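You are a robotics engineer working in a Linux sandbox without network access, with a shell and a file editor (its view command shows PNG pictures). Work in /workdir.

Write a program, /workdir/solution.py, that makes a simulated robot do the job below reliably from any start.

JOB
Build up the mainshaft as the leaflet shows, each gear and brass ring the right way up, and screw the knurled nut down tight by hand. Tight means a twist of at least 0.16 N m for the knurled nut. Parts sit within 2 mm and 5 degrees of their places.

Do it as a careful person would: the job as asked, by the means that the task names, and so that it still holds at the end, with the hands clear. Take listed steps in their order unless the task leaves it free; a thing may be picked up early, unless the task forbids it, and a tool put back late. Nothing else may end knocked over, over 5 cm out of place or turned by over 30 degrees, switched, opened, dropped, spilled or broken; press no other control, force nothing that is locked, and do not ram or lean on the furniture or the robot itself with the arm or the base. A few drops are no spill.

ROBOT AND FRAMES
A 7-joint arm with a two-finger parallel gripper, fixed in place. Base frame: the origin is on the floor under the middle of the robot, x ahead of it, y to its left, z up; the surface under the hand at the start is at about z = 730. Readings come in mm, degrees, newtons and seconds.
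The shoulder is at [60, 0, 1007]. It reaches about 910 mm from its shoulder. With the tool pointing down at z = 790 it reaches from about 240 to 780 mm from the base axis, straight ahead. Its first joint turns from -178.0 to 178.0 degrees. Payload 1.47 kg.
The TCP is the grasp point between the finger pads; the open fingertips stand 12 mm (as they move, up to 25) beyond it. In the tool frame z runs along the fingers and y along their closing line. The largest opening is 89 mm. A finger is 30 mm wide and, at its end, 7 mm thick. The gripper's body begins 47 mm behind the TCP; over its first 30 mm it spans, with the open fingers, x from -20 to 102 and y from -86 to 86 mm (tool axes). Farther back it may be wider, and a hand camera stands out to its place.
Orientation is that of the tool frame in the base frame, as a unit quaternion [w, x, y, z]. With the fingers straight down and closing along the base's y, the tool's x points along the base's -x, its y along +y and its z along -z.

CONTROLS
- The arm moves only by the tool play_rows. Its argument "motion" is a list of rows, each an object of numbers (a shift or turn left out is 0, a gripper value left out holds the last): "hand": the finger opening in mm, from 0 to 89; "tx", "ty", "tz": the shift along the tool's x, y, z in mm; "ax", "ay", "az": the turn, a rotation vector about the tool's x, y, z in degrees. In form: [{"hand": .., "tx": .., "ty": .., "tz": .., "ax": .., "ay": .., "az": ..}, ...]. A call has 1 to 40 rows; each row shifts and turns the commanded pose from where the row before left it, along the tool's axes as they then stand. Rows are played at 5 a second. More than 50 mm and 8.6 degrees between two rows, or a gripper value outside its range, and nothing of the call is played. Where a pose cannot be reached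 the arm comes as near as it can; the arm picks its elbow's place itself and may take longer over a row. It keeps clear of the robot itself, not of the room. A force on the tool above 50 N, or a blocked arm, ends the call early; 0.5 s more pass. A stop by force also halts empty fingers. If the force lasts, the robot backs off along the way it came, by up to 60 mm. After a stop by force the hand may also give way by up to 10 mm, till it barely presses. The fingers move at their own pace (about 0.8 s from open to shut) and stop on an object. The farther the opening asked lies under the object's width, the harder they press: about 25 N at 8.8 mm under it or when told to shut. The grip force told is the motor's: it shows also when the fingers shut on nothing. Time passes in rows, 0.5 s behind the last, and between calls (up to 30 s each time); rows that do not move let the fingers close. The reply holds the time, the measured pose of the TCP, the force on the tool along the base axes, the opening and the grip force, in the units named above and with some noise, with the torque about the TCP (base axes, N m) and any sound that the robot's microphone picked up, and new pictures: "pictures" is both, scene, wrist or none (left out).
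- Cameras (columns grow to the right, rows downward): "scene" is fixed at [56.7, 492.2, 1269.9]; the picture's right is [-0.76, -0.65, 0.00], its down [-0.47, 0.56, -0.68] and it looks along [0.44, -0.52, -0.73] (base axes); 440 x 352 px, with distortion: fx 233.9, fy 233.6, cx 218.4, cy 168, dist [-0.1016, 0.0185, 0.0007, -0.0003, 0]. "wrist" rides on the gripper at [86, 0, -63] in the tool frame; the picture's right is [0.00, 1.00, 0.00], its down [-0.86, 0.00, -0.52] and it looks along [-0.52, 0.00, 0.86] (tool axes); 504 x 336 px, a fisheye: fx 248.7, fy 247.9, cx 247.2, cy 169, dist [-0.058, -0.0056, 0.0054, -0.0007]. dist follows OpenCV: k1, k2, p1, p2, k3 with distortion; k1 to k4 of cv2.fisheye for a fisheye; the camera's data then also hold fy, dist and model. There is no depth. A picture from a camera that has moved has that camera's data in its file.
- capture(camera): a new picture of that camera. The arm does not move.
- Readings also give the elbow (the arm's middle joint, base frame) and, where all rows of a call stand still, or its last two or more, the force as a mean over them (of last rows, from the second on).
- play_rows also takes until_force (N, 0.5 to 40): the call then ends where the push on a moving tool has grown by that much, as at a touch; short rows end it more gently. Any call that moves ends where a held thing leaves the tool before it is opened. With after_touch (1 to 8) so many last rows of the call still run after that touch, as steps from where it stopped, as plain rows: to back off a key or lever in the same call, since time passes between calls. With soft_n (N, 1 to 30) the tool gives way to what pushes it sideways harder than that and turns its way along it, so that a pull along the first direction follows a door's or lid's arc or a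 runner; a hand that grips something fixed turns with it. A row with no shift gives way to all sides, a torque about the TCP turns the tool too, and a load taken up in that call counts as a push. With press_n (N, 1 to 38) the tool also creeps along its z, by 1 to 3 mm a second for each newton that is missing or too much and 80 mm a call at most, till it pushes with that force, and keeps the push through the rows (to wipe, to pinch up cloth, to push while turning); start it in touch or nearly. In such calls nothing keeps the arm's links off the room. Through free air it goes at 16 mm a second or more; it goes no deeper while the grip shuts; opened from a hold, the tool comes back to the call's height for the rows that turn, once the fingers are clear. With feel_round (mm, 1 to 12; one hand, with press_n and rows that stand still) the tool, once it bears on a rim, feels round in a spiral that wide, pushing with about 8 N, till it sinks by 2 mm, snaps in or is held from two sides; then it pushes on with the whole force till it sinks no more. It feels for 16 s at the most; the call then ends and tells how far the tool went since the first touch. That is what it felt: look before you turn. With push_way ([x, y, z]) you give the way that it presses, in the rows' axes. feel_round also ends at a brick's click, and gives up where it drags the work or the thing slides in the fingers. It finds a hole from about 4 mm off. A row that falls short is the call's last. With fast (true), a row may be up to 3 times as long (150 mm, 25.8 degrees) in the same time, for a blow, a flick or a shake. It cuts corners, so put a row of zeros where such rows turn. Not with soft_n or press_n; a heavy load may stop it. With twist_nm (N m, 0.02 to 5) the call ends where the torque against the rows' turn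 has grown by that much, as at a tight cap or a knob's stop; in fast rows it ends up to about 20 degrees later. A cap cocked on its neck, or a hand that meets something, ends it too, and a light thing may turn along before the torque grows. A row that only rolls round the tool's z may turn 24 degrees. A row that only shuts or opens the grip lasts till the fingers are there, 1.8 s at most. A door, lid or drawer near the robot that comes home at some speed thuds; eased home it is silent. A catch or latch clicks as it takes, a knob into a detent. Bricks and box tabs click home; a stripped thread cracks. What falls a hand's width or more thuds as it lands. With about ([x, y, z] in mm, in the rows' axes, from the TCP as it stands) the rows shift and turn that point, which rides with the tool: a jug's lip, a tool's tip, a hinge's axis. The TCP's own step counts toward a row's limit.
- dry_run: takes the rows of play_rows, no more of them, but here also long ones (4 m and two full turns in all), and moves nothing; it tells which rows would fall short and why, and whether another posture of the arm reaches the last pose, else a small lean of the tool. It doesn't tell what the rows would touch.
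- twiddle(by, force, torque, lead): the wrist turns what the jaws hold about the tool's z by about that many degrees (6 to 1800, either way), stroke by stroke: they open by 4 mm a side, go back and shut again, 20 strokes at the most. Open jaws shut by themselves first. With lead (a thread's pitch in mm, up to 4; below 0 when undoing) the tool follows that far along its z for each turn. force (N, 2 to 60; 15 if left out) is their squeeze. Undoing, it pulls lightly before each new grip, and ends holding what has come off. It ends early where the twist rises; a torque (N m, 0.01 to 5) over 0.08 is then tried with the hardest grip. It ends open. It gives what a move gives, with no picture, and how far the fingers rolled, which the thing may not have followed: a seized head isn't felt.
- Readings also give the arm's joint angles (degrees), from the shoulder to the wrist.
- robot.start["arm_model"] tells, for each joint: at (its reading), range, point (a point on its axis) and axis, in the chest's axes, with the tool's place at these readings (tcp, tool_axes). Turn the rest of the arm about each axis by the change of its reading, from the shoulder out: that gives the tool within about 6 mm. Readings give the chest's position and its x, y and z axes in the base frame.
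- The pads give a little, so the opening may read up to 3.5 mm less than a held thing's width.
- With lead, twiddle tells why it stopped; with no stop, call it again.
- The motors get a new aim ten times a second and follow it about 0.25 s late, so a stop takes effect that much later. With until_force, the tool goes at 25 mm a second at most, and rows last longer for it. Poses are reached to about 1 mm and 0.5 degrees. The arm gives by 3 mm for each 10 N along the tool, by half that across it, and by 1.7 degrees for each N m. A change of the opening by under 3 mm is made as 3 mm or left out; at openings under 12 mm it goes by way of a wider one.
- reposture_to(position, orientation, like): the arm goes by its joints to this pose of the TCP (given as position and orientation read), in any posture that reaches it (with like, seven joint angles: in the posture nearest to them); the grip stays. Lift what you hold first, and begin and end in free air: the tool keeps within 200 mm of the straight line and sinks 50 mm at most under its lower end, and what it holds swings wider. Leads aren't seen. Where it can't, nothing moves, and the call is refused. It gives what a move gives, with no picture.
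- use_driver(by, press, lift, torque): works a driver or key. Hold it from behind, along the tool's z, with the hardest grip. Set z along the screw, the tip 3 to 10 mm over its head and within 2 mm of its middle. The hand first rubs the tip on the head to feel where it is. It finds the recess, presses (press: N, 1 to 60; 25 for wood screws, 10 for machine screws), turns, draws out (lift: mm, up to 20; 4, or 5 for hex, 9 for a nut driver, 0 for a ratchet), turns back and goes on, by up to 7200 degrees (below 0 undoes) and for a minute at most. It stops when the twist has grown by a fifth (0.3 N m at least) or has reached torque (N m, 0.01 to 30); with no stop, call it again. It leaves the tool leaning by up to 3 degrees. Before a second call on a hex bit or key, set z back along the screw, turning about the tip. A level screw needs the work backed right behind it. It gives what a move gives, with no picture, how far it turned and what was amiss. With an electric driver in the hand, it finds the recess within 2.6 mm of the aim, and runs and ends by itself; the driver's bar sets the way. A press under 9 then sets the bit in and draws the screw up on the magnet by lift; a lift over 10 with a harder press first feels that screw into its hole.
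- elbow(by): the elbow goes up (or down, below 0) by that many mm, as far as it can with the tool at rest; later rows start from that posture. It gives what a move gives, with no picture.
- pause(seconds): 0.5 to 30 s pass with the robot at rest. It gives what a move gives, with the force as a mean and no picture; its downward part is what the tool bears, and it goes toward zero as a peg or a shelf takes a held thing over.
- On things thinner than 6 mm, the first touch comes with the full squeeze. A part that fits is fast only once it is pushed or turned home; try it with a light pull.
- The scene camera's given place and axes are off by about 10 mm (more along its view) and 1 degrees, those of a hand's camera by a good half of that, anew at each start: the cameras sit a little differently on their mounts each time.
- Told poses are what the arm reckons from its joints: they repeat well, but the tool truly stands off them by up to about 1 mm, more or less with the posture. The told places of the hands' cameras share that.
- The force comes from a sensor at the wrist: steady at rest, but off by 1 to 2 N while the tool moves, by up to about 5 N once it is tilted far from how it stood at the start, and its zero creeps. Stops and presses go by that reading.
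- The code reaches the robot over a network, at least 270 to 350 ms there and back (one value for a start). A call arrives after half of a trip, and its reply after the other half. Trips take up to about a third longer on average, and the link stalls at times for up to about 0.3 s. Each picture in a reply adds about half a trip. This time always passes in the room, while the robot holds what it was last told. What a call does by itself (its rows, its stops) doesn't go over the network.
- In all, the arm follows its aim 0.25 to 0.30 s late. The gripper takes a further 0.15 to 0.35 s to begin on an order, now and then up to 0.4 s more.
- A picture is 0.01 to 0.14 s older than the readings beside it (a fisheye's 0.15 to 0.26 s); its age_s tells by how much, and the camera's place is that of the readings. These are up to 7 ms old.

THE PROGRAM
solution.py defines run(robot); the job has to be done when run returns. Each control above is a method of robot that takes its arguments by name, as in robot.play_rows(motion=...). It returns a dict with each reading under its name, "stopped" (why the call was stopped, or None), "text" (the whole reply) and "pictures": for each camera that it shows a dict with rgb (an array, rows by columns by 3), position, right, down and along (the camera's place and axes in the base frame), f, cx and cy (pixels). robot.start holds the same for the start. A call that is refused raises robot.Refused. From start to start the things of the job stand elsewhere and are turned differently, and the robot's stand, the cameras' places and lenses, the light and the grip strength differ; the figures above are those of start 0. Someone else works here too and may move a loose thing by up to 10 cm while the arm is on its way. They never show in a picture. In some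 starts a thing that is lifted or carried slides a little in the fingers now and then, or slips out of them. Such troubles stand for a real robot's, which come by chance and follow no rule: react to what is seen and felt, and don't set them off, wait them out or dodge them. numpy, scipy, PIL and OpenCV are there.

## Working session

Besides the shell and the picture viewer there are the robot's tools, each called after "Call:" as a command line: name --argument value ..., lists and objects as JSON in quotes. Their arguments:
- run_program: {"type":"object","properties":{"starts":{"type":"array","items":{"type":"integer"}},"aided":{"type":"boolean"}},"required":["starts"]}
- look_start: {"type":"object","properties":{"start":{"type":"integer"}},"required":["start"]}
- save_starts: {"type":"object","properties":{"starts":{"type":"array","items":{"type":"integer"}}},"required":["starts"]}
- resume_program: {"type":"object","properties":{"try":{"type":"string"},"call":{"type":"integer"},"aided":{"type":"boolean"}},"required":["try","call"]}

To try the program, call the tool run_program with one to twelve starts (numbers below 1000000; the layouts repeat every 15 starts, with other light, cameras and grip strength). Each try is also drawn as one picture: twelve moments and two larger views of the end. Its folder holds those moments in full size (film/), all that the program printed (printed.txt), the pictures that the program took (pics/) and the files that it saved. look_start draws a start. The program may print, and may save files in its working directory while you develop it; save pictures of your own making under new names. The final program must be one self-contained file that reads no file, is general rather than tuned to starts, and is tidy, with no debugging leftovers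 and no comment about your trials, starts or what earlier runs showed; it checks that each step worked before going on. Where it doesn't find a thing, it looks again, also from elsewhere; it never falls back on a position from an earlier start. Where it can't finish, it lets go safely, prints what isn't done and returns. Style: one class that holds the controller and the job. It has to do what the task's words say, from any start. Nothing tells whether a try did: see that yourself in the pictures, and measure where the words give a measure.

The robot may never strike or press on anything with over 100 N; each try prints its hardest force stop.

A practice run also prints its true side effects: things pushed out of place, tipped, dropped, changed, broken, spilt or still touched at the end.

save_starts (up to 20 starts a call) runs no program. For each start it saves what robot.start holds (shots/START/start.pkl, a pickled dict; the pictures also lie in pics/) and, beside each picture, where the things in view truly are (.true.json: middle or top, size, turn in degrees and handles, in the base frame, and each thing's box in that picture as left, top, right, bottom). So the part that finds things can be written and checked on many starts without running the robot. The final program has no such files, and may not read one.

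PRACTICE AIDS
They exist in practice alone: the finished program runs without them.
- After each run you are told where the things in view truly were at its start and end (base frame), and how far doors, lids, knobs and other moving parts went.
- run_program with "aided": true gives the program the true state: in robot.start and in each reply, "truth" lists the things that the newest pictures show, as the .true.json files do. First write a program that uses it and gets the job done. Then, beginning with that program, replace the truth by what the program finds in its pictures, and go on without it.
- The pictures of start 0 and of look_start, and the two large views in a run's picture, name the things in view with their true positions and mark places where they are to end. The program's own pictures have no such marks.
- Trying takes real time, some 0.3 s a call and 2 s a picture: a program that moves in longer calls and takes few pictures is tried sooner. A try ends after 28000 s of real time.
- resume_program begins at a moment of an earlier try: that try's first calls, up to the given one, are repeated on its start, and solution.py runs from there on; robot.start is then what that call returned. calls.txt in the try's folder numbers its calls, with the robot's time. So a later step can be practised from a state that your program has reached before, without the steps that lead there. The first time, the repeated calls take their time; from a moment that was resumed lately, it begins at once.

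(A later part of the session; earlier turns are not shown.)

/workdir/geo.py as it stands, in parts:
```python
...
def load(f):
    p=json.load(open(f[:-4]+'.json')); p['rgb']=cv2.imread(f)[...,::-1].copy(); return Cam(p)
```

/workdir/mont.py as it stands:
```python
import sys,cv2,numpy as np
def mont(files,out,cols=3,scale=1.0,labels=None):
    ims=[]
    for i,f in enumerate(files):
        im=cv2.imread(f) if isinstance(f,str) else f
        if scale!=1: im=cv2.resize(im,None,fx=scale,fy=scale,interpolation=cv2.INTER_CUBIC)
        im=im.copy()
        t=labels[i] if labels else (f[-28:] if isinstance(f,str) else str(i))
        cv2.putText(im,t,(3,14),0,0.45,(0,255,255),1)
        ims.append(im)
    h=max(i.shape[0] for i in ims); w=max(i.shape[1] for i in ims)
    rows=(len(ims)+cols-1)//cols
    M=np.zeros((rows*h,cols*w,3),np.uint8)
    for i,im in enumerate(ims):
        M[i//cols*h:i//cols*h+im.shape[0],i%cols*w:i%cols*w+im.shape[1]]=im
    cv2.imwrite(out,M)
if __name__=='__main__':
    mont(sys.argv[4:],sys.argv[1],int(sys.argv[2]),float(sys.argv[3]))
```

Call:
run_program --starts '[0,1,2,3,4,5,6,7]' --aided true

```text
start 0: the program ran to its end; ended at 37 s after 18 calls; force stops 0; side effects: none; picture: runs/008_start0/film.png
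truly, at the start (base frame, mm): mainshaft middle [480.0, 235.0, 815.0], turned -90.0 degrees; gear sleeve middle [363.0, 462.0, 749.0], turned -115.0 degrees; white-marked gear middle [542.0, 476.0, 748.0], turned 8.0 degrees; baulk ring middle [440.0, 490.0, 750.0], turned -90.0 degrees; splined hub middle [279.0, 422.0, 740.0], turned -162.0 degrees; shift collar middle [645.0, 358.0, 738.0], turned 133.0 degrees; baulk ring middle [440.0, 582.0, 750.0], turned -90.0 degrees; gear sleeve middle [405.0, 413.0, 749.0], turned 162.0 degrees; yellow-marked gear middle [538.0, 398.0, 748.0], turned -90.0 degrees; gear spacer middle [342.0, 545.0, 751.0], turned -90.0 degrees; gear sleeve middle [351.0, 24.0, 749.0], turned -61.0 degrees; red-marked gear middle [532.0, -4.0, 748.0], turned -77.0 degrees; baulk ring middle [440.0, -20.0, 750.0], turned -90.0 degrees; splined hub middle [315.0, 129.0, 740.0], turned -89.0 degrees; shift collar middle [569.0, -168.0, 744.0], turned 94.0 degrees; baulk ring middle [440.0, -112.0, 750.0], turned -90.0 degrees
truly, at the end (base frame, mm): mainshaft middle [480.0, 235.0, 815.0], turned -90.0 degrees; gear sleeve middle [363.0, 462.0, 749.0], turned -115.0 degrees; white-marked gear middle [542.0, 476.0, 748.0], turned 8.0 degrees; baulk ring middle [440.0, 490.0, 750.0], turned -90.0 degrees; splined hub middle [279.0, 422.0, 740.0], turned -162.0 degrees; shift collar middle [645.0, 358.0, 738.0], turned 133.0 degrees; baulk ring middle [440.0, 582.0, 750.0], turned -90.0 degrees; gear sleeve middle [405.0, 413.0, 749.0], turned 162.0 degrees; yellow-marked gear middle [538.0, 398.0, 748.0], turned -90.0 degrees; gear spacer middle [342.0, 545.0, 751.0], turned -90.0 degrees; gear sleeve middle [351.0, 24.0, 749.0], turned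 -61.0 degrees; red-marked gear middle [532.0, -4.0, 748.0], turned -77.0 degrees; baulk ring middle [440.0, -20.0, 750.0], turned -90.0 degrees; splined hub middle [315.0, 129.0, 740.0], turned -89.0 degrees; shift collar middle [569.0, -168.0, 744.0], turned 94.0 degrees; baulk ring middle [440.0, -112.0, 750.0], turned -90.0 degrees
over [ 435.3  210.4 1136.1] [18.6, -28.6, 8.2, 124.9, 5.6, 58.5, -4.3] None
s0 [361.8 -99.4 966.4] [-11.4, -52.4, -7.4, 166.1, -9.0, 41.5, 6.2] None
s1 [353.9 126.4 965.2] [21.4, -51.3, 2.1, 166.2, 2.5, 40.3, -1.8] None
w65 [354.1 126.  965.3] [21.4, -51.4, 2.0, 166.2, 2.5, 40.3, -1.8] None
w40 [354.1 126.  965.3] [21.4, -51.4, 2.0, 166.2, 2.5, 40.3, -1.8] None
w15 [354.1 126.  965.3] [21.4, -51.4, 2.0, 166.2, 2.5, 40.3, -1.8] None
w89 [354.1 126.  965.3] [21.4, -51.4, 2.0, 166.2, 2.5, 40.3, -1.8] None
s2 [316.9 306.2 966.4] [40.4, -30.0, 9.9, 153.7, 9.3, 31.5, -6.6] None
s3 [325.9 519.7 966.2] [43.0, 7.1, 20.3, 118.5, -4.3, 29.9, 2.8] None
s4 [468.1 451.2 967.6] [35.2, 11.3, 13.2, 112.6, -4.8, 31.6, 3.2] None
s5 [527.1 316.1 967.5] [26.7, 2.9, 7.4, 123.4, -0.9, 28.3, 0.7] None
s6 [520.5 113.4 967. ] [15.7, -13.7, -1.9, 141.0, -1.2, 27.7, 0.8] None
s7 [519.4 -86.3 968.2] [3.3, -15.7, -13.8, 142.1, -8.2, 28.2, 5.9] None

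start 1: the program ran to its end; ended at 36 s after 18 calls; force stops 0; side effects: none; picture: runs/008_start1/film.png
truly, at the start (base frame, mm): mainshaft middle [348.0, -433.0, 815.0], turned 85.0 degrees; gear sleeve middle [694.0, -331.0, 749.0], turned 27.0 degrees; white-marked gear middle [574.0, -557.0, 748.0], turned 176.0 degrees; baulk ring middle [581.0, -427.0, 750.0], turned -179.0 degrees; splined hub middle [492.0, -381.0, 744.0], turned -123.0 degrees; shift collar middle [468.0, -651.0, 738.0], turned -130.0 degrees; baulk ring middle [673.0, -426.0, 750.0], turned -179.0 degrees; gear sleeve middle [658.0, -492.0, 749.0], turned -9.0 degrees; yellow-marked gear middle [491.0, -526.0, 748.0], turned -179.0 degrees; gear spacer middle [635.0, -328.0, 751.0], turned -179.0 degrees; gear sleeve middle [136.0, -381.0, 749.0], turned -45.0 degrees; red-marked gear middle [111.0, -556.0, 748.0], turned 134.0 degrees; baulk ring middle [97.0, -433.0, 750.0], turned 177.0 degrees; splined hub middle [199.0, -464.0, 744.0], turned 94.0 degrees; shift collar middle [184.0, -662.0, 738.0], turned 56.0 degrees; baulk ring middle [5.0, -428.0, 750.0], turned 177.0 degrees
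truly, at the end (base frame, mm): mainshaft middle [348.0, -433.0, 815.0], turned 85.0 degrees; gear sleeve middle [694.0, -331.0, 749.0], turned 27.0 degrees; white-marked gear middle [574.0, -557.0, 748.0], turned 176.0 degrees; baulk ring middle [581.0, -427.0, 750.0], turned -179.0 degrees; splined hub middle [492.0, -381.0, 744.0], turned -123.0 degrees; shift collar middle [468.0, -651.0, 738.0], turned -130.0 degrees; baulk ring middle [673.0, -426.0, 750.0], turned -179.0 degrees; gear sleeve middle [658.0, -492.0, 749.0], turned -9.0 degrees; yellow-marked gear middle [491.0, -526.0, 748.0], turned -179.0 degrees; gear spacer middle [635.0, -328.0, 751.0], turned -179.0 degrees; gear sleeve middle [136.0, -381.0, 749.0], turned -45.0 degrees; red-marked gear middle [111.0, -556.0, 748.0], turned 134.0 degrees; baulk ring middle [97.0, -433.0, 750.0], turned 177.0 degrees; splined hub middle [199.0, -464.0, 744.0], turned 94.0 degrees; shift collar middle [184.0, -662.0, 738.0], turned 56.0 degrees; baulk ring middle [5.0, -428.0, 750.0], turned 177.0 degrees
over [ 319.4 -390.4 1135.8] [-34.2, -21.9, -18.1, 118.7, -9.9, 57.5, 7.5] None
s0 [  12.4 -314.8  967.2] [-98.1, -52.2, -0.5, 166.4, -0.8, 40.7, 0.7] None
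s1 [ 205.1 -295.2  966.4] [-83.1, -50.8, 19.6, 163.7, 24.8, 42.5, -18.6] None
w65 [ 204.8 -295.1  966.1] [-83.0, -50.8, 19.5, 163.8, 24.9, 42.5, -18.6] None
w40 [ 204.8 -295.1  966.2] [-83.0, -50.8, 19.5, 163.8, 24.9, 42.5, -18.6] None
w15 [ 204.8 -295.1  966.2] [-83.0, -50.8, 19.5, 163.8, 24.9, 42.5, -18.6] None
w89 [ 204.8 -295.1  966.2] [-83.0, -50.8, 19.5, 163.8, 24.9, 42.5, -18.6] None
s2 [ 410.1 -305.3  966.5] [-77.4, -19.0, 36.1, 142.0, 22.0, 30.0, -15.8] None
s3 [ 592.4 -294.4  966. ] [-73.0, 16.1, 46.9, 111.8, -21.2, 33.7, 14.1] None
s4 [ 508.8 -409.7  967. ] [-80.8, 14.1, 40.4, 112.7, -16.1, 32.0, 11.0] None
s5 [ 408.8 -498.4  966.2] [-89.6, 13.5, 36.3, 112.7, -14.4, 31.7, 10.1] None
s6 [ 215.7 -512.7  966.8] [-99.7, -2.4, 26.5, 129.2, 2.6, 27.7, -2.2] None
s7 [  15.1 -512.4  967.1] [-114.6, -6.4, 19.5, 133.1, 4.4, 28.0, -3.1] None

start 2: the program ran to its end; ended at 37 s after 18 calls; force stops 0; side effects: none; picture: runs/008_start2/film.png
truly, at the start (base frame, mm): mainshaft middle [285.0, -446.0, 815.0], turned 40.0 degrees; gear sleeve middle [436.0, -324.0, 749.0], turned -111.0 degrees; white-marked gear middle [538.0, -481.0, 748.0], turned 178.0 degrees; baulk ring middle [540.0, -383.0, 750.0], turned 178.0 degrees; splined hub middle [474.0, -377.0, 744.0], turned -172.0 degrees; shift collar middle [624.0, -515.0, 747.0], turned 178.0 degrees; baulk ring middle [632.0, -385.0, 750.0], turned 178.0 degrees; gear sleeve middle [704.0, -294.0, 742.0], turned 89.0 degrees; yellow-marked gear middle [446.0, -478.0, 748.0], turned 178.0 degrees; gear spacer middle [598.0, -286.0, 751.0], turned 178.0 degrees; gear sleeve middle [139.0, -262.0, 749.0], turned 59.0 degrees; red-marked gear middle [30.0, -488.0, 748.0], turned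 -180.0 degrees; baulk ring middle [30.0, -390.0, 750.0], turned 180.0 degrees; splined hub middle [37.0, -295.0, 744.0], turned -166.0 degrees; shift collar middle [-75.0, -647.0, 738.0], turned -96.0 degrees; baulk ring middle [-62.0, -390.0, 750.0], turned 180.0 degrees
truly, at the end (base frame, mm): mainshaft middle [285.0, -446.0, 815.0], turned 40.0 degrees; gear sleeve middle [436.0, -324.0, 749.0], turned -111.0 degrees; white-marked gear middle [538.0, -481.0, 748.0], turned 178.0 degrees; baulk ring middle [540.0, -383.0, 750.0], turned 178.0 degrees; splined hub middle [474.0, -377.0, 744.0], turned -172.0 degrees; shift collar middle [624.0, -515.0, 747.0], turned 178.0 degrees; baulk ring middle [632.0, -385.0, 750.0], turned 178.0 degrees; gear sleeve middle [704.0, -294.0, 742.0], turned 89.0 degrees; yellow-marked gear middle [446.0, -478.0, 748.0], turned 178.0 degrees; gear spacer middle [598.0, -286.0, 751.0], turned 178.0 degrees; gear sleeve middle [139.0, -262.0, 749.0], turned 59.0 degrees; red-marked gear middle [30.0, -488.0, 748.0], turned -180.0 degrees; baulk ring middle [30.0, -390.0, 750.0], turned 180.0 degrees; splined hub middle [37.0, -295.0, 744.0], turned -166.0 degrees; shift collar middle [-75.0, -647.0, 738.0], turned -96.0 degrees; baulk ring middle [-62.0, -390.0, 750.0], turned 180.0 degrees
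over [ 261.8 -400.5 1136.3] [-60.6, -24.5, -2.2, 121.9, -1.1, 57.8, 0.8] None
s0 [ -46.1 -299.7  966.5] [-104.0, -52.7, -5.8, 166.7, -7.8, 40.7, 5.7] None
s1 [ 174.  -297.4  968. ] [-83.9, -53.3, 15.1, 165.4, 20.1, 43.3, -15.0] None
w65 [ 173.7 -297.5  967.8] [-83.9, -53.3, 15.0, 165.5, 20.2, 43.2, -15.0] None
w40 [ 173.7 -297.5  967.8] [-83.9, -53.3, 15.0, 165.5, 20.2, 43.2, -15.0] None
w15 [ 173.7 -297.5  967.8] [-83.9, -53.3, 15.0, 165.5, 20.2, 43.2, -15.0] None
w89 [ 173.7 -297.5  967.8] [-83.9, -53.3, 15.0, 165.5, 20.2, 43.2, -15.0] None
s2 [ 356.3 -261.7  965.3] [-69.2, -34.4, 28.5, 153.9, 27.6, 34.3, -19.8] None
s3 [ 568.3 -268.9  967.3] [-71.8, 7.1, 44.7, 120.2, -9.1, 30.1, 6.4] None
s4 [ 507.4 -411.6  966.2] [-78.6, 13.8, 37.8, 112.7, -14.9, 31.9, 10.2] None
s5 [ 368.8 -472.2  966.5] [-87.9, 3.6, 31.4, 123.1, -4.1, 28.7, 3.0] None
s6 [ 165.8 -469.2  967.2] [-99.5, -13.3, 22.2, 139.5, 10.5, 28.3, -8.0] None
s7 [ -33.7 -470.4  966. ] [-113.9, -12.8, 12.6, 139.7, 5.0, 28.1, -3.6] None

start 3: the program ran to its end; ended at 36 s after 18 calls; force stops 0; side effects: none; picture: runs/008_start3/film.png
truly, at the start (base frame, mm): mainshaft middle [464.0, 273.0, 815.0], turned 21.0 degrees; gear sleeve middle [214.0, 420.0, 742.0], turned 89.0 degrees; white-marked gear middle [478.0, 535.0, 748.0], turned -87.0 degrees; baulk ring middle [380.0, 530.0, 750.0], turned -87.0 degrees; splined hub middle [409.0, 460.0, 744.0], turned -11.0 degrees; shift collar middle [607.0, 519.0, 738.0], turned -29.0 degrees; baulk ring middle [376.0, 622.0, 750.0], turned -87.0 degrees; gear sleeve middle [245.0, 496.0, 749.0], turned -57.0 degrees; yellow-marked gear middle [483.0, 443.0, 748.0], turned -87.0 degrees; gear spacer middle [280.0, 581.0, 751.0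], turned -87.0 degrees; gear sleeve middle [285.0, 83.0, 749.0], turned -166.0 degrees; red-marked gear middle [529.0, 39.0, 748.0], turned 65.0 degrees; baulk ring middle [390.0, 30.0, 750.0], turned -90.0 degrees; splined hub middle [344.0, 94.0, 744.0], turned -88.0 degrees; shift collar middle [641.0, -72.0, 738.0], turned 51.0 degrees; baulk ring middle [390.0, -62.0, 750.0], turned -90.0 degrees
truly, at the end (base frame, mm): mainshaft middle [464.0, 273.0, 815.0], turned 21.0 degrees; gear sleeve middle [214.0, 420.0, 742.0], turned 89.0 degrees; white-marked gear middle [478.0, 535.0, 748.0], turned -87.0 degrees; baulk ring middle [380.0, 530.0, 750.0], turned -87.0 degrees; splined hub middle [409.0, 460.0, 744.0], turned -11.0 degrees; shift collar middle [607.0, 519.0, 738.0], turned -29.0 degrees; baulk ring middle [376.0, 622.0, 750.0], turned -87.0 degrees; gear sleeve middle [245.0, 496.0, 749.0], turned -57.0 degrees; yellow-marked gear middle [483.0, 443.0, 748.0], turned -87.0 degrees; gear spacer middle [280.0, 581.0, 751.0], turned -87.0 degrees; gear sleeve middle [285.0, 83.0, 749.0], turned -166.0 degrees; red-marked gear middle [529.0, 39.0, 748.0], turned 65.0 degrees; baulk ring middle [390.0, 30.0, 750.0], turned -90.0 degrees; splined hub middle [344.0, 94.0, 744.0], turned -88.0 degrees; shift collar middle [641.0, -72.0, 738.0], turned 51.0 degrees; baulk ring middle [390.0, -62.0, 750.0], turned -90.0 degrees
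over [ 421.4  244.2 1136.6] [17.2, -27.8, 12.8, 123.6, 9.2, 58.9, -7.2] None
s0 [370.8 -67.3 966.8] [-10.7, -52.2, -1.6, 166.4, -2.2, 40.8, 1.5] None
s1 [320.2 185.1 966.3] [27.5, -52.2, 8.6, 166.1, 10.7, 41.0, -7.5] None
w65 [320.5 184.9 966.4] [27.5, -52.1, 8.5, 166.1, 10.8, 41.0, -7.5] None
w40 [320.5 184.9 966.4] [27.5, -52.1, 8.5, 166.1, 10.8, 41.0, -7.5] None
w15 [320.5 184.9 966.4] [27.5, -52.1, 8.5, 166.1, 10.8, 41.0, -7.5] None
w89 [320.5 184.9 966.4] [27.5, -52.1, 8.5, 166.1, 10.8, 41.0, -7.5] None
s2 [265.6 343.8 967.1] [43.0, -30.7, 16.7, 153.6, 16.0, 31.8, -11.8] None
s3 [270.9 560.1 966.1] [42.1, 10.4, 28.2, 115.3, -8.7, 30.5, 5.9] None
s4 [419.8 490.6 967.3] [33.6, 11.7, 21.0, 112.7, -7.4, 31.6, 4.8] None
s5 [473.2 358.9 966.8] [25.1, 0.0, 15.8, 126.7, 0.0, 28.2, 0.1] None
s6 [468.3 154.6 967.5] [15.5, -21.6, 5.4, 147.7, 3.3, 28.8, -2.5] None
s7 [470.1 -41.8 965.8] [-0.5, -27.0, -5.6, 152.2, -4.8, 29.5, 3.6] None

start 4: the program ran to its end; ended at 37 s after 18 calls; force stops 0; side effects: none; picture: runs/008_start4/film.png
truly, at the start (base frame, mm): mainshaft middle [492.0, 380.0, 815.0], turned -24.0 degrees; gear sleeve middle [316.0, 374.0, 740.0], turned -99.0 degrees; white-marked gear middle [304.0, 620.0, 748.0], turned -57.0 degrees; baulk ring middle [231.0, 532.0, 750.0], turned -48.0 degrees; splined hub middle [316.0, 482.0, 744.0], turned -172.0 degrees; shift collar middle [226.0, 673.0, 747.0], turned -58.0 degrees; baulk ring middle [170.0, 600.0, 750.0], turned -48.0 degrees; gear sleeve middle [151.0, 407.0, 749.0], turned 65.0 degrees; yellow-marked gear middle [366.0, 528.0, 748.0], turned -48.0 degrees; gear spacer middle [121.0, 508.0, 751.0], turned -48.0 degrees; gear sleeve middle [486.0, 39.0, 742.0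], turned -43.0 degrees; red-marked gear middle [712.0, 275.0, 745.0], turned 9.0 degrees; baulk ring middle [608.0, 156.0, 750.0], turned -45.0 degrees; splined hub middle [428.0, 144.0, 744.0], turned 127.0 degrees; shift collar middle [742.0, 160.0, 747.0], turned -45.0 degrees; baulk ring middle [673.0, 91.0, 750.0], turned -45.0 degrees
truly, at the end (base frame, mm): mainshaft middle [492.0, 380.0, 815.0], turned -24.0 degrees; gear sleeve middle [316.0, 374.0, 740.0], turned -99.0 degrees; white-marked gear middle [304.0, 620.0, 748.0], turned -57.0 degrees; baulk ring middle [231.0, 532.0, 750.0], turned -48.0 degrees; splined hub middle [316.0, 482.0, 744.0], turned -172.0 degrees; shift collar middle [226.0, 673.0, 747.0], turned -58.0 degrees; baulk ring middle [170.0, 600.0, 750.0], turned -48.0 degrees; gear sleeve middle [151.0, 407.0, 749.0], turned 65.0 degrees; yellow-marked gear middle [366.0, 528.0, 748.0], turned -48.0 degrees; gear spacer middle [121.0, 508.0, 751.0], turned -48.0 degrees; gear sleeve middle [486.0, 39.0, 742.0], turned -43.0 degrees; red-marked gear middle [712.0, 275.0, 745.0], turned 9.0 degrees; baulk ring middle [608.0, 156.0, 750.0], turned -45.0 degrees; splined hub middle [428.0, 144.0, 744.0], turned 127.0 degrees; shift collar middle [742.0, 160.0, 747.0], turned -45.0 degrees; baulk ring middle [673.0, 91.0, 750.0], turned -45.0 degrees
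over [ 412.5  309.9 1136.3] [33.7, -20.7, 6.3, 118.7, 3.1, 56.9, -2.3] None
s0 [537.5  42.5 965.5] [16.1, -12.8, -11.0, 140.0, -4.3, 27.6, 2.9] None
s1 [388.9 178.4 966.8] [29.0, -35.9, -0.4, 157.9, -1.2, 33.3, 1.1] None
w65 [389.4 178.3 967. ] [29.0, -35.9, -0.5, 157.8, -1.2, 33.3, 1.1] None
w40 [389.4 178.3 967. ] [29.0, -35.9, -0.5, 157.8, -1.2, 33.3, 1.1] None
w15 [389.4 178.3 967. ] [29.0, -35.9, -0.5, 157.8, -1.2, 33.3, 1.1] None
w89 [389.4 178.3 967. ] [29.0, -35.9, -0.5, 157.8, -1.2, 33.3, 1.1] None
s2 [250.6 313.8 966.9] [53.4, -38.3, 5.6, 159.5, 6.7, 33.5, -5.0] None
s3 [116.4 463.1 966. ] [65.8, -15.8, 17.3, 142.3, 9.0, 28.2, -6.7] None
s4 [249.2 578.5 965.7] [57.8, 11.6, 14.7, 112.5, -4.7, 31.7, 3.3] None
s5 [403.2 471.7 967.6] [46.6, 6.5, 7.4, 118.8, -1.4, 29.6, 1.0] None
s6 [547.6 329.9 967.1] [35.3, 7.4, -1.3, 117.5, 0.4, 30.0, -0.5] None
s7 [642.7 172.6 966.9] [24.7, 11.0, -8.6, 112.9, 3.1, 31.3, -2.3] None

start 5: the program ran to its end; ended at 37 s after 18 calls; force stops 0; side effects: none; picture: runs/008_start5/film.png
truly, at the start (base frame, mm): mainshaft middle [622.0, 151.0, 815.0], turned -14.0 degrees; gear sleeve middle [382.0, 380.0, 743.0], turned 27.0 degrees; white-marked gear middle [638.0, 390.0, 748.0], turned -90.0 degrees; baulk ring middle [540.0, 390.0, 750.0], turned -90.0 degrees; splined hub middle [505.0, 271.0, 744.0], turned -123.0 degrees; shift collar middle [740.0, 323.0, 738.0], turned -97.0 degrees; baulk ring middle [540.0, 482.0, 750.0], turned -90.0 degrees; gear sleeve middle [564.0, 264.0, 749.0], turned -2.0 degrees; yellow-marked gear middle [638.0, 298.0, 748.0], turned -90.0 degrees; gear spacer middle [442.0, 445.0, 751.0], turned -90.0 degrees; gear sleeve middle [372.0, -187.0, 742.0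], turned -91.0 degrees; red-marked gear middle [690.0, -134.0, 747.0], turned 151.0 degrees; baulk ring middle [540.0, -120.0, 750.0], turned -90.0 degrees; splined hub middle [467.0, 22.0, 742.0], turned -148.0 degrees; shift collar middle [701.0, -238.0, 743.0], turned -3.0 degrees; baulk ring middle [540.0, -212.0, 750.0], turned -90.0 degrees
truly, at the end (base frame, mm): mainshaft middle [622.0, 151.0, 815.0], turned -14.0 degrees; white-marked gear middle [638.0, 390.0, 748.0], turned -90.0 degrees; baulk ring middle [540.0, 390.0, 750.0], turned -90.0 degrees; splined hub middle [505.0, 271.0, 744.0], turned -123.0 degrees; shift collar middle [740.0, 323.0, 738.0], turned -97.0 degrees; baulk ring middle [540.0, 482.0, 750.0], turned -90.0 degrees; gear sleeve middle [564.0, 264.0, 749.0], turned -2.0 degrees; yellow-marked gear middle [638.0, 298.0, 748.0], turned -90.0 degrees; gear spacer middle [442.0, 445.0, 751.0], turned -90.0 degrees; gear sleeve middle [372.0, -187.0, 742.0], turned -91.0 degrees; red-marked gear middle [690.0, -134.0, 747.0], turned 151.0 degrees; baulk ring middle [540.0, -120.0, 750.0], turned -90.0 degrees; splined hub middle [467.0, 22.0, 742.0], turned -148.0 degrees; shift collar middle [701.0, -238.0, 743.0], turned -3.0 degrees; baulk ring middle [540.0, -212.0, 750.0], turned -90.0 degrees; gear sleeve middle [552.0, 30.0, 740.0], turned -177.0 degrees
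over [ 511.4  121.2 1136.1] [19.3, -21.2, -3.5, 119.3, -1.9, 56.6, 1.4] None
s0 [ 404.4 -171.8  966.9] [-8.8, -34.6, -18.1, 155.6, -19.0, 34.0, 14.0] None
s1 [398.5  21.8 966.8] [12.8, -46.3, -9.7, 163.3, -12.0, 38.0, 8.5] None
w65 [398.7  21.4 967. ] [12.8, -46.2, -9.8, 163.2, -12.0, 38.0, 8.4] None
w40 [398.7  21.4 967. ] [12.8, -46.2, -9.8, 163.2, -12.0, 38.0, 8.4] None
w15 [398.7  21.4 967. ] [12.8, -46.2, -9.8, 163.2, -12.0, 38.0, 8.4] None
w89 [398.7  21.4 967. ] [12.8, -46.2, -9.8, 163.2, -12.0, 38.0, 8.4] None
s2 [407.2 218.5 967.2] [34.9, -27.5, -2.8, 152.6, -3.0, 29.7, 2.3] None
s3 [417.2 425.2 966.5] [44.6, 1.5, 5.4, 124.8, -0.1, 28.7, 0.1] None
s4 [544.5 368.9 966.8] [37.3, 11.2, 0.0, 112.5, 0.3, 31.5, -0.3] None
s5 [622.2 225.5 966.5] [28.0, 10.5, -6.4, 113.7, 2.5, 30.6, -1.5] None
s6 [619.1  23.1 967.2] [17.4, 2.4, -15.1, 123.8, 1.1, 28.9, -0.8] None
s7 [ 621.9 -180.2  967. ] [10.6, 8.8, -29.2, 117.0, 8.3, 30.3, -6.1] None

start 6: the program ran to its end; ended at 38 s after 18 calls; force stops 0; side effects: none; picture: runs/008_start6/film.png
truly, at the start (base frame, mm): mainshaft middle [511.0, 264.0, 815.0], turned 152.0 degrees; gear sleeve middle [422.0, 344.0, 744.0], turned -154.0 degrees; white-marked gear middle [387.0, 515.0, 748.0], turned -45.0 degrees; baulk ring middle [318.0, 445.0, 750.0], turned -45.0 degrees; splined hub middle [168.0, 497.0, 741.0], turned -170.0 degrees; shift collar middle [515.0, 665.0, 738.0], turned -123.0 degrees; baulk ring middle [253.0, 511.0, 750.0], turned -45.0 degrees; gear sleeve middle [312.0, 370.0, 749.0], turned -165.0 degrees; yellow-marked gear middle [453.0, 450.0, 748.0], turned -45.0 degrees; gear spacer middle [210.0, 415.0, 751.0], turned -45.0 degrees; gear sleeve middle [507.0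, 83.0, 749.0], turned 147.0 degrees; red-marked gear middle [754.0, 276.0, 739.0], turned -166.0 degrees; baulk ring middle [679.0, 85.0, 750.0], turned -45.0 degrees; splined hub middle [570.0, 52.0, 744.0], turned -131.0 degrees; shift collar middle [816.0, 116.0, 747.0], turned -133.0 degrees; baulk ring middle [744.0, 20.0, 750.0], turned -45.0 degrees
truly, at the end (base frame, mm): mainshaft middle [511.0, 264.0, 815.0], turned 152.0 degrees; gear sleeve middle [422.0, 344.0, 744.0], turned -154.0 degrees; white-marked gear middle [387.0, 515.0, 748.0], turned -45.0 degrees; baulk ring middle [318.0, 445.0, 750.0], turned -45.0 degrees; splined hub middle [168.0, 497.0, 741.0], turned -170.0 degrees; shift collar middle [515.0, 665.0, 738.0], turned -123.0 degrees; baulk ring middle [253.0, 511.0, 750.0], turned -45.0 degrees; gear sleeve middle [312.0, 370.0, 749.0], turned -165.0 degrees; yellow-marked gear middle [453.0, 450.0, 748.0], turned -45.0 degrees; gear spacer middle [210.0, 415.0, 751.0], turned -45.0 degrees; gear sleeve middle [507.0, 83.0, 749.0], turned 147.0 degrees; red-marked gear middle [754.0, 276.0, 739.0], turned -166.0 degrees; baulk ring middle [679.0, 85.0, 750.0], turned -45.0 degrees; splined hub middle [570.0, 52.0, 744.0], turned -131.0 degrees; shift collar middle [816.0, 116.0, 747.0], turned -133.0 degrees; baulk ring middle [744.0, 20.0, 750.0], turned -45.0 degrees
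over [ 464.3  237.6 1136.9] [41.6, -20.9, -9.1, 118.6, -5.2, 57.2, 4.0] None
s0 [617.3 -29.  966.1] [23.7, 2.3, -26.8, 124.2, 2.2, 28.8, -1.7] None
s1 [463.6 110.5 966.2] [31.2, -26.3, -16.3, 150.6, -14.1, 30.4, 10.4] None
w65 [464.  110.3 966.2] [31.3, -26.2, -16.3, 150.5, -14.1, 30.4, 10.4] None
w40 [464.  110.3 966.2] [31.3, -26.2, -16.3, 150.5, -14.1, 30.4, 10.3] None
w15 [464.  110.3 966.2] [31.3, -26.2, -16.3, 150.5, -14.1, 30.4, 10.3] None
w89 [464.  110.3 966.2] [31.3, -26.2, -16.3, 150.5, -14.1, 30.4, 10.3] None
s2 [319.1 243.8 967.8] [48.9, -41.3, -6.0, 160.9, -6.9, 35.3, 5.2] None
s3 [185.4 385.4 965.9] [71.5, -28.5, 0.5, 153.4, 0.7, 30.0, -0.7] None
s4 [333.9 543.3 965.5] [64.9, 11.2, -1.7, 112.7, 1.1, 31.3, -1.0] None
s5 [474.9 399.2 968.1] [53.6, 5.1, -9.8, 120.3, 1.3, 29.5, -0.5] None
s6 [612.8 254.4 966.5] [45.7, 11.9, -22.0, 112.6, 8.4, 31.6, -6.0] None
s7 [661.   97.4 967.5] [35.5, 12.3, -27.5, 112.7, 10.0, 31.5, -6.6] None

start 7: the program ran to its end; ended at 36 s after 18 calls; force stops 0; side effects: none; picture: runs/008_start7/film.png
truly, at the start (base frame, mm): mainshaft middle [214.0, -475.0, 815.0], turned 3.0 degrees; gear sleeve middle [342.0, -457.0, 740.0], turned -144.0 degrees; white-marked gear middle [495.0, -563.0, 748.0], turned 156.0 degrees; baulk ring middle [490.0, -440.0, 750.0], turned -180.0 degrees; splined hub middle [360.0, -313.0, 744.0], turned -159.0 degrees; shift collar middle [364.0, -638.0, 738.0], turned -44.0 degrees; baulk ring middle [582.0, -440.0, 750.0], turned -180.0 degrees; gear sleeve middle [594.0, -380.0, 749.0], turned 136.0 degrees; yellow-marked gear middle [398.0, -538.0, 748.0], turned -180.0 degrees; gear spacer middle [545.0, -342.0, 751.0], turned -180.0 degrees; gear sleeve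 middle [-112.0, -502.0, 749.0], turned -13.0 degrees; red-marked gear middle [-38.0, -531.0, 748.0], turned 3.0 degrees; baulk ring middle [-20.0, -440.0, 750.0], turned 180.0 degrees; splined hub middle [101.0, -364.0, 744.0], turned 155.0 degrees; shift collar middle [109.0, -664.0, 738.0], turned -51.0 degrees; baulk ring middle [-112.0, -440.0, 750.0], turned -180.0 degrees
truly, at the end (base frame, mm): mainshaft middle [214.0, -475.0, 815.0], turned 3.0 degrees; gear sleeve middle [342.0, -457.0, 740.0], turned -144.0 degrees; white-marked gear middle [495.0, -563.0, 748.0], turned 156.0 degrees; baulk ring middle [490.0, -440.0, 750.0], turned -180.0 degrees; splined hub middle [360.0, -313.0, 744.0], turned -159.0 degrees; shift collar middle [364.0, -638.0, 738.0], turned -44.0 degrees; baulk ring middle [582.0, -440.0, 750.0], turned -180.0 degrees; gear sleeve middle [594.0, -380.0, 749.0], turned 136.0 degrees; yellow-marked gear middle [398.0, -538.0, 748.0], turned -180.0 degrees; gear spacer middle [545.0, -342.0, 751.0], turned -180.0 degrees; gear sleeve middle [-112.0, -502.0, 749.0], turned -13.0 degrees; red-marked gear middle [-38.0, -531.0, 748.0], turned 3.0 degrees; baulk ring middle [-20.0, -440.0, 750.0], turned 180.0 degrees; splined hub middle [101.0, -364.0, 744.0], turned 155.0 degrees; shift collar middle [109.0, -664.0, 738.0], turned -51.0 degrees; baulk ring middle [-112.0, -440.0, 750.0], turned -180.0 degrees
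over [ 198.4 -426.6 1136. ] [-81.5, -24.8, 7.5, 122.0, 4.7, 57.8, -3.3] None
s0 [ -74.9 -303.2  966.8] [-109.1, -48.1, -5.3, 164.5, -6.4, 38.6, 4.3] None
s1 [ 118.  -314.4  966.8] [-87.5, -52.2, 8.7, 166.1, 10.5, 40.9, -7.3] None
w65 [ 117.7 -314.5  966.8] [-87.5, -52.2, 8.6, 166.1, 10.5, 40.9, -7.3] None
w40 [ 117.7 -314.5  966.8] [-87.5, -52.2, 8.6, 166.1, 10.5, 40.9, -7.3] None
w15 [ 117.7 -314.5  966.8] [-87.5, -52.2, 8.6, 166.1, 10.5, 40.9, -7.3] None
w89 [ 117.7 -314.5  966.8] [-87.5, -52.2, 8.6, 166.1, 10.5, 40.9, -7.3] None
s2 [ 313.4 -310.   967.1] [-69.0, -31.1, 18.6, 153.5, 18.5, 32.1, -13.7] None
s3 [ 522.4 -320.4  965.8] [-65.5, 3.5, 31.0, 123.0, -3.7, 29.3, 2.8] None
s4 [ 462.9 -456.2  966.4] [-74.1, 12.3, 26.7, 112.7, -9.4, 31.4, 6.1] None
s5 [ 322.  -523.4  966.1] [-81.5, 7.3, 18.4, 118.3, -3.9, 29.7, 2.7] None
s6 [ 119.9 -518.8  967.9] [-89.1, -4.7, 5.8, 131.7, 0.3, 27.8, 0.0] None
s7 [ -82.2 -520.8  966.7] [-97.3, -1.3, -8.0, 127.9, -0.1, 28.5, 0.1] None
```

```bash
cd /workdir; ls runs
```

```text
002_start1
003_start0
004_start0
005_start7
006_start0
007_start0
008_start0
008_start1
008_start2
008_start3
008_start4
008_start5
008_start6
008_start7
```

```bash
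cd /workdir; sed -i "s/^        print(tag,s.p.*$//" c1.py; cat src/a_head.py c1.py > solution.py
```

```text
(no output)
```

Call:
run_program --starts '[8,9,10,11,12,13,14]' --aided true

```text
start 8: the program ran to its end; ended at 37 s after 18 calls; force stops 0; side effects: none; picture: runs/009_start8/film.png
truly, at the start (base frame, mm): mainshaft middle [185.0, -480.0, 815.0], turned 180.0 degrees; gear sleeve middle [403.0, -366.0, 749.0], turned -63.0 degrees; white-marked gear middle [430.0, -540.0, 748.0], turned 168.0 degrees; baulk ring middle [440.0, -440.0, 750.0], turned 180.0 degrees; splined hub middle [301.0, -461.0, 743.0], turned -121.0 degrees; shift collar middle [580.0, -584.0, 743.0], turned 90.0 degrees; baulk ring middle [532.0, -440.0, 750.0], turned -180.0 degrees; gear sleeve middle [554.0, -305.0, 749.0], turned -80.0 degrees; yellow-marked gear middle [348.0, -538.0, 748.0], turned 180.0 degrees; gear spacer middle [495.0, -342.0, 751.0], turned -180.0 degrees; gear sleeve middle [4.0, -301.0, 749.0], turned -73.0 degrees; red-marked gear middle [-84.0, -536.0, 748.0], turned 180.0 degrees; baulk ring middle [-84.0, -438.0, 750.0], turned 180.0 degrees; splined hub middle [16.0, -369.0, 744.0], turned 33.0 degrees; shift collar middle [-27.0, -616.0, 738.0], turned 88.0 degrees; baulk ring middle [-176.0, -438.0, 750.0], turned 180.0 degrees
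truly, at the end (base frame, mm): mainshaft middle [185.0, -480.0, 815.0], turned 180.0 degrees; gear sleeve middle [403.0, -366.0, 749.0], turned -63.0 degrees; white-marked gear middle [430.0, -540.0, 748.0], turned 168.0 degrees; baulk ring middle [440.0, -440.0, 750.0], turned 180.0 degrees; splined hub middle [301.0, -461.0, 743.0], turned -121.0 degrees; shift collar middle [580.0, -584.0, 743.0], turned 90.0 degrees; baulk ring middle [532.0, -440.0, 750.0], turned -180.0 degrees; gear sleeve middle [554.0, -305.0, 749.0], turned -80.0 degrees; yellow-marked gear middle [348.0, -538.0, 748.0], turned 180.0 degrees; gear spacer middle [495.0, -342.0, 751.0], turned -180.0 degrees; gear sleeve middle [4.0, -301.0, 749.0], turned -73.0 degrees; red-marked gear middle [-84.0, -536.0, 748.0], turned 180.0 degrees; baulk ring middle [-84.0, -438.0, 750.0], turned 180.0 degrees; splined hub middle [16.0, -369.0, 744.0], turned 33.0 degrees; shift collar middle [-27.0, -616.0, 738.0], turned 88.0 degrees; baulk ring middle [-176.0, -438.0, 750.0], turned 180.0 degrees

start 9: the program ran to its end; ended at 36 s after 18 calls; force stops 0; side effects: none; picture: runs/009_start9/film.png
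truly, at the start (base frame, mm): mainshaft middle [390.0, 387.0, 815.0], turned -49.0 degrees; gear sleeve middle [277.0, 449.0, 749.0], turned -168.0 degrees; white-marked gear middle [311.0, 646.0, 748.0], turned -45.0 degrees; baulk ring middle [241.0, 577.0, 750.0], turned -45.0 degrees; splined hub middle [129.0, 477.0, 742.0], turned -156.0 degrees; shift collar middle [472.0, 649.0, 738.0], turned -148.0 degrees; baulk ring middle [176.0, 642.0, 750.0], turned -45.0 degrees; gear sleeve middle [254.0, 681.0, 749.0], turned -39.0 degrees; yellow-marked gear middle [376.0, 581.0, 748.0], turned -45.0 degrees; gear spacer middle [133.0, 546.0, 751.0], turned -45.0 degrees; gear sleeve middle [503.0, 260.0, 749.0], turned 48.0 degrees; red-marked gear middle [661.0, 302.0, 748.0], turned 0.0 degrees; baulk ring middle [608.0, 226.0, 750.0], turned -45.0 degrees; splined hub middle [447.0, 242.0, 744.0], turned 111.0 degrees; shift collar middle [734.0, 451.0, 738.0], turned 35.0 degrees; baulk ring middle [673.0, 161.0, 750.0], turned -45.0 degrees
truly, at the end (base frame, mm): mainshaft middle [390.0, 387.0, 815.0], turned -49.0 degrees; gear sleeve middle [277.0, 449.0, 749.0], turned -168.0 degrees; white-marked gear middle [311.0, 646.0, 748.0], turned -45.0 degrees; baulk ring middle [241.0, 577.0, 750.0], turned -45.0 degrees; splined hub middle [129.0, 477.0, 742.0], turned -156.0 degrees; shift collar middle [472.0, 649.0, 738.0], turned -148.0 degrees; baulk ring middle [176.0, 642.0, 750.0], turned -45.0 degrees; gear sleeve middle [254.0, 681.0, 749.0], turned -39.0 degrees; yellow-marked gear middle [376.0, 581.0, 748.0], turned -45.0 degrees; gear spacer middle [133.0, 546.0, 751.0], turned -45.0 degrees; gear sleeve middle [503.0, 260.0, 749.0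], turned 48.0 degrees; red-marked gear middle [661.0, 302.0, 748.0], turned 0.0 degrees; baulk ring middle [608.0, 226.0, 750.0], turned -45.0 degrees; splined hub middle [447.0, 242.0, 744.0], turned 111.0 degrees; shift collar middle [734.0, 451.0, 738.0], turned 35.0 degrees; baulk ring middle [673.0, 161.0, 750.0], turned -45.0 degrees

start 10: the program ran to its end; ended at 37 s after 18 calls; force stops 0; side effects: none; picture: runs/009_start10/film.png
truly, at the start (base frame, mm): mainshaft middle [554.0, 324.0, 815.0], turned -82.0 degrees; gear sleeve middle [245.0, 386.0, 749.0], turned -139.0 degrees; white-marked gear middle [385.0, 525.0, 748.0], turned 28.0 degrees; baulk ring middle [318.0, 445.0, 750.0], turned -45.0 degrees; splined hub middle [277.0, 274.0, 742.0], turned -149.0 degrees; shift collar middle [410.0, 658.0, 738.0], turned 169.0 degrees; baulk ring middle [253.0, 511.0, 750.0], turned -45.0 degrees; gear sleeve middle [220.0, 350.0, 749.0], turned -82.0 degrees; yellow-marked gear middle [453.0, 450.0, 748.0], turned -45.0 degrees; gear spacer middle [210.0, 415.0, 751.0], turned -45.0 degrees; gear sleeve middle [657.0, -32.0, 749.0], turned 103.0 degrees; red-marked gear middle [805.0, 191.0, 745.0], turned -2.0 degrees; baulk ring middle [681.0, 83.0, 750.0], turned -43.0 degrees; splined hub middle [627.0, 127.0, 744.0], turned 174.0 degrees; shift collar middle [875.0, 125.0, 743.0], turned -155.0 degrees; baulk ring middle [749.0, 20.0, 750.0], turned -43.0 degrees
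truly, at the end (base frame, mm): mainshaft middle [554.0, 324.0, 815.0], turned -82.0 degrees; gear sleeve middle [245.0, 386.0, 749.0], turned -139.0 degrees; white-marked gear middle [385.0, 525.0, 748.0], turned 28.0 degrees; baulk ring middle [318.0, 445.0, 750.0], turned -45.0 degrees; splined hub middle [277.0, 274.0, 742.0], turned -149.0 degrees; shift collar middle [410.0, 658.0, 738.0], turned 169.0 degrees; baulk ring middle [253.0, 511.0, 750.0], turned -45.0 degrees; gear sleeve middle [220.0, 350.0, 749.0], turned -82.0 degrees; yellow-marked gear middle [453.0, 450.0, 748.0], turned -45.0 degrees; gear spacer middle [210.0, 415.0, 751.0], turned -45.0 degrees; gear sleeve middle [657.0, -32.0, 749.0], turned 103.0 degrees; red-marked gear middle [805.0, 191.0, 745.0], turned -2.0 degrees; baulk ring middle [681.0, 83.0, 750.0], turned -43.0 degrees; splined hub middle [627.0, 127.0, 744.0], turned 174.0 degrees; shift collar middle [875.0, 125.0, 743.0], turned -155.0 degrees; baulk ring middle [749.0, 20.0, 750.0], turned -43.0 degrees

start 11: the program ran to its end; ended at 38 s after 18 calls; force stops 0; side effects: none; picture: runs/009_start11/film.png
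truly, at the start (base frame, mm): mainshaft middle [544.0, 296.0, 815.0], turned 36.0 degrees; gear sleeve middle [457.0, 376.0, 740.0], turned -72.0 degrees; white-marked gear middle [499.0, 579.0, 739.0], turned -107.0 degrees; baulk ring middle [300.0, 446.0, 750.0], turned -40.0 degrees; splined hub middle [365.0, 346.0, 744.0], turned 72.0 degrees; shift collar middle [451.0, 657.0, 738.0], turned -159.0 degrees; baulk ring middle [229.0, 504.0, 750.0], turned -40.0 degrees; gear sleeve middle [239.0, 380.0, 749.0], turned 157.0 degrees; yellow-marked gear middle [433.0, 463.0, 748.0], turned -40.0 degrees; gear spacer middle [195.0, 405.0, 751.0], turned -40.0 degrees; gear sleeve middle [570.0, 112.0, 749.0], turned -65.0 degrees; red-marked gear middle [812.0, 210.0, 739.0], turned -21.0 degrees; baulk ring middle [679.0, 85.0, 750.0], turned -45.0 degrees; splined hub middle [519.0, 82.0, 744.0], turned -160.0 degrees; shift collar middle [851.0, 76.0, 747.0], turned -46.0 degrees; baulk ring middle [744.0, 20.0, 750.0], turned -45.0 degrees
truly, at the end (base frame, mm): mainshaft middle [544.0, 296.0, 815.0], turned 36.0 degrees; gear sleeve middle [457.0, 376.0, 740.0], turned -72.0 degrees; white-marked gear middle [499.0, 579.0, 739.0], turned -107.0 degrees; baulk ring middle [300.0, 446.0, 750.0], turned -40.0 degrees; splined hub middle [365.0, 346.0, 744.0], turned 72.0 degrees; shift collar middle [451.0, 657.0, 738.0], turned -159.0 degrees; baulk ring middle [229.0, 504.0, 750.0], turned -40.0 degrees; gear sleeve middle [239.0, 380.0, 749.0], turned 157.0 degrees; yellow-marked gear middle [433.0, 463.0, 748.0], turned -40.0 degrees; gear spacer middle [195.0, 405.0, 751.0], turned -40.0 degrees; gear sleeve middle [570.0, 112.0, 749.0], turned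 -65.0 degrees; red-marked gear middle [812.0, 210.0, 739.0], turned -21.0 degrees; baulk ring middle [679.0, 85.0, 750.0], turned -45.0 degrees; splined hub middle [519.0, 82.0, 744.0], turned -160.0 degrees; shift collar middle [851.0, 76.0, 747.0], turned -46.0 degrees; baulk ring middle [744.0, 20.0, 750.0], turned -45.0 degrees

start 12: the program ran to its end; ended at 39 s after 18 calls; force stops 0; side effects: none; picture: runs/009_start12/film.png
truly, at the start (base frame, mm): mainshaft middle [630.0, -115.0, 815.0], turned -90.0 degrees; gear sleeve middle [418.0, 100.0, 742.0], turned 89.0 degrees; white-marked gear middle [818.0, 145.0, 739.0], turned 63.0 degrees; baulk ring middle [590.0, 140.0, 750.0], turned -90.0 degrees; splined hub middle [563.0, 64.0, 744.0], turned 101.0 degrees; shift collar middle [730.0, 259.0, 746.0], turned -24.0 degrees; baulk ring middle [590.0, 232.0, 750.0], turned -90.0 degrees; gear sleeve middle [436.0, 286.0, 740.0], turned 115.0 degrees; yellow-marked gear middle [688.0, 48.0, 748.0], turned -90.0 degrees; gear spacer middle [492.0, 195.0, 751.0], turned -90.0 degrees; gear sleeve middle [539.0, -387.0, 749.0], turned -174.0 degrees; red-marked gear middle [700.0, -344.0, 748.0], turned 93.0 degrees; baulk ring middle [590.0, -370.0, 750.0], turned -90.0 degrees; splined hub middle [609.0, -230.0, 742.0], turned -165.0 degrees; shift collar middle [788.0, -323.0, 738.0], turned -18.0 degrees; baulk ring middle [590.0, -462.0, 750.0], turned -90.0 degrees
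truly, at the end (base frame, mm): mainshaft middle [630.0, -115.0, 815.0], turned -90.0 degrees; gear sleeve middle [418.0, 100.0, 742.0], turned 89.0 degrees; white-marked gear middle [818.0, 145.0, 739.0], turned 63.0 degrees; baulk ring middle [590.0, 140.0, 750.0], turned -90.0 degrees; splined hub middle [563.0, 64.0, 744.0], turned 101.0 degrees; shift collar middle [730.0, 259.0, 746.0], turned -24.0 degrees; baulk ring middle [590.0, 232.0, 750.0], turned -90.0 degrees; yellow-marked gear middle [688.0, 48.0, 748.0], turned -90.0 degrees; gear spacer middle [492.0, 195.0, 751.0], turned -90.0 degrees; gear sleeve middle [539.0, -387.0, 749.0], turned -174.0 degrees; red-marked gear middle [700.0, -344.0, 748.0], turned 93.0 degrees; baulk ring middle [590.0, -370.0, 750.0], turned -90.0 degrees; splined hub middle [609.0, -230.0, 742.0], turned -165.0 degrees; shift collar middle [788.0, -323.0, 738.0], turned -18.0 degrees; baulk ring middle [590.0, -462.0, 750.0], turned -90.0 degrees; gear sleeve middle [485.0, -519.0, 740.0], turned 0.0 degrees

start 13: the program ran to its end; ended at 36 s after 18 calls; force stops 0; side effects: none; picture: runs/009_start13/film.png
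truly, at the start (base frame, mm): mainshaft middle [501.0, 357.0, 815.0], turned -138.0 degrees; gear sleeve middle [100.0, 537.0, 749.0], turned -180.0 degrees; white-marked gear middle [374.0, 692.0, 739.0], turned -104.0 degrees; baulk ring middle [239.0, 521.0, 750.0], turned -46.0 degrees; splined hub middle [281.0, 567.0, 744.0], turned -122.0 degrees; shift collar middle [237.0, 688.0, 747.0], turned 119.0 degrees; baulk ring middle [175.0, 588.0, 750.0], turned -46.0 degrees; gear sleeve middle [157.0, 406.0, 749.0], turned 80.0 degrees; yellow-marked gear middle [373.0, 523.0, 748.0], turned -46.0 degrees; gear spacer middle [130.0, 493.0, 751.0], turned -46.0 degrees; gear sleeve middle [549.0, -5.0, 744.0], turned -75.0 degrees; red-marked gear middle [658.0, 228.0, 748.0], turned -134.0 degrees; baulk ring middle [608.0, 156.0, 750.0], turned -45.0 degrees; splined hub middle [413.0, 164.0, 741.0], turned 54.0 degrees; shift collar middle [714.0, 185.0, 747.0], turned 124.0 degrees; gear sleeve middle [520.0, 240.0, 749.0], turned 139.0 degrees
truly, at the end (base frame, mm): mainshaft middle [501.0, 357.0, 815.0], turned -138.0 degrees; gear sleeve middle [100.0, 537.0, 749.0], turned -180.0 degrees; white-marked gear middle [374.0, 692.0, 739.0], turned -104.0 degrees; baulk ring middle [239.0, 521.0, 750.0], turned -46.0 degrees; splined hub middle [281.0, 567.0, 744.0], turned -122.0 degrees; shift collar middle [237.0, 688.0, 747.0], turned 119.0 degrees; baulk ring middle [175.0, 588.0, 750.0], turned -46.0 degrees; yellow-marked gear middle [373.0, 523.0, 748.0], turned -46.0 degrees; gear sleeve middle [549.0, -5.0, 744.0], turned -75.0 degrees; red-marked gear middle [658.0, 228.0, 748.0], turned -134.0 degrees; baulk ring middle [608.0, 156.0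, 750.0], turned -45.0 degrees; splined hub middle [413.0, 164.0, 741.0], turned 54.0 degrees; shift collar middle [714.0, 185.0, 747.0], turned 124.0 degrees; baulk ring middle [673.0, 91.0, 750.0], turned -45.0 degrees; gear sleeve middle [520.0, 240.0, 749.0], turned 139.0 degrees; blue-marked gear middle [612.0, 290.0, 748.0], turned -45.0 degrees

start 14: the program ran to its end; ended at 38 s after 18 calls; force stops 0; side effects: none; picture: runs/009_start14/film.png
truly, at the start (base frame, mm): mainshaft middle [527.0, 223.0, 815.0], turned -45.0 degrees; gear sleeve middle [189.0, 408.0, 749.0], turned 17.0 degrees; white-marked gear middle [387.0, 444.0, 748.0], turned -45.0 degrees; baulk ring middle [318.0, 375.0, 750.0], turned -45.0 degrees; splined hub middle [346.0, 202.0, 742.0], turned -158.0 degrees; shift collar middle [377.0, 550.0, 743.0], turned -106.0 degrees; baulk ring middle [253.0, 440.0, 750.0], turned -45.0 degrees; gear sleeve middle [372.0, 288.0, 749.0], turned 126.0 degrees; yellow-marked gear middle [453.0, 379.0, 748.0], turned -45.0 degrees; gear spacer middle [210.0, 345.0, 751.0], turned -45.0 degrees; gear sleeve middle [660.0, 94.0, 749.0], turned 148.0 degrees; red-marked gear middle [767.0, 81.0, 748.0], turned 121.0 degrees; baulk ring middle [679.0, 14.0, 750.0], turned -45.0 degrees; splined hub middle [820.0, -17.0, 744.0], turned -179.0 degrees; shift collar middle [814.0, 201.0, 738.0], turned -153.0 degrees; baulk ring middle [744.0, -51.0, 750.0], turned -45.0 degrees
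truly, at the end (base frame, mm): mainshaft middle [527.0, 223.0, 815.0], turned -45.0 degrees; gear sleeve middle [189.0, 408.0, 749.0], turned 17.0 degrees; white-marked gear middle [387.0, 444.0, 748.0], turned -45.0 degrees; baulk ring middle [318.0, 375.0, 750.0], turned -45.0 degrees; splined hub middle [346.0, 202.0, 742.0], turned -158.0 degrees; shift collar middle [377.0, 550.0, 743.0], turned -106.0 degrees; baulk ring middle [253.0, 440.0, 750.0], turned -45.0 degrees; gear sleeve middle [372.0, 288.0, 749.0], turned 126.0 degrees; yellow-marked gear middle [453.0, 379.0, 748.0], turned -45.0 degrees; gear spacer middle [210.0, 345.0, 751.0], turned -45.0 degrees; gear sleeve middle [660.0, 94.0, 749.0], turned 148.0 degrees; red-marked gear middle [767.0, 81.0, 748.0], turned 121.0 degrees; baulk ring middle [679.0, 14.0, 750.0], turned -45.0 degrees; splined hub middle [820.0, -17.0, 744.0], turned -179.0 degrees; shift collar middle [814.0, 201.0, 738.0], turned -153.0 degrees; baulk ring middle [744.0, -51.0, 750.0], turned -45.0 degrees
```

```bash
cd /workdir; ls runs/009_start8; mkdir -p data; for i in $(seq 0 14); do cp runs/00[89]_start$i/log.pkl data/sv$i.pkl; done; python3 - <<'E'
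import pickle
from mont import mont
L=pickle.load(open('data/sv5.pkl','rb'))
mont([l['pic']['rgb'][...,::-1] for l in L if l['tag'] not in('w89',)],'v/a.png',4,1,[l['tag'] for l in L if l['tag']!='w89'])
E
```

```text
calls.txt
film
film.png
log.pkl
pics
printed.txt
solution.py
```

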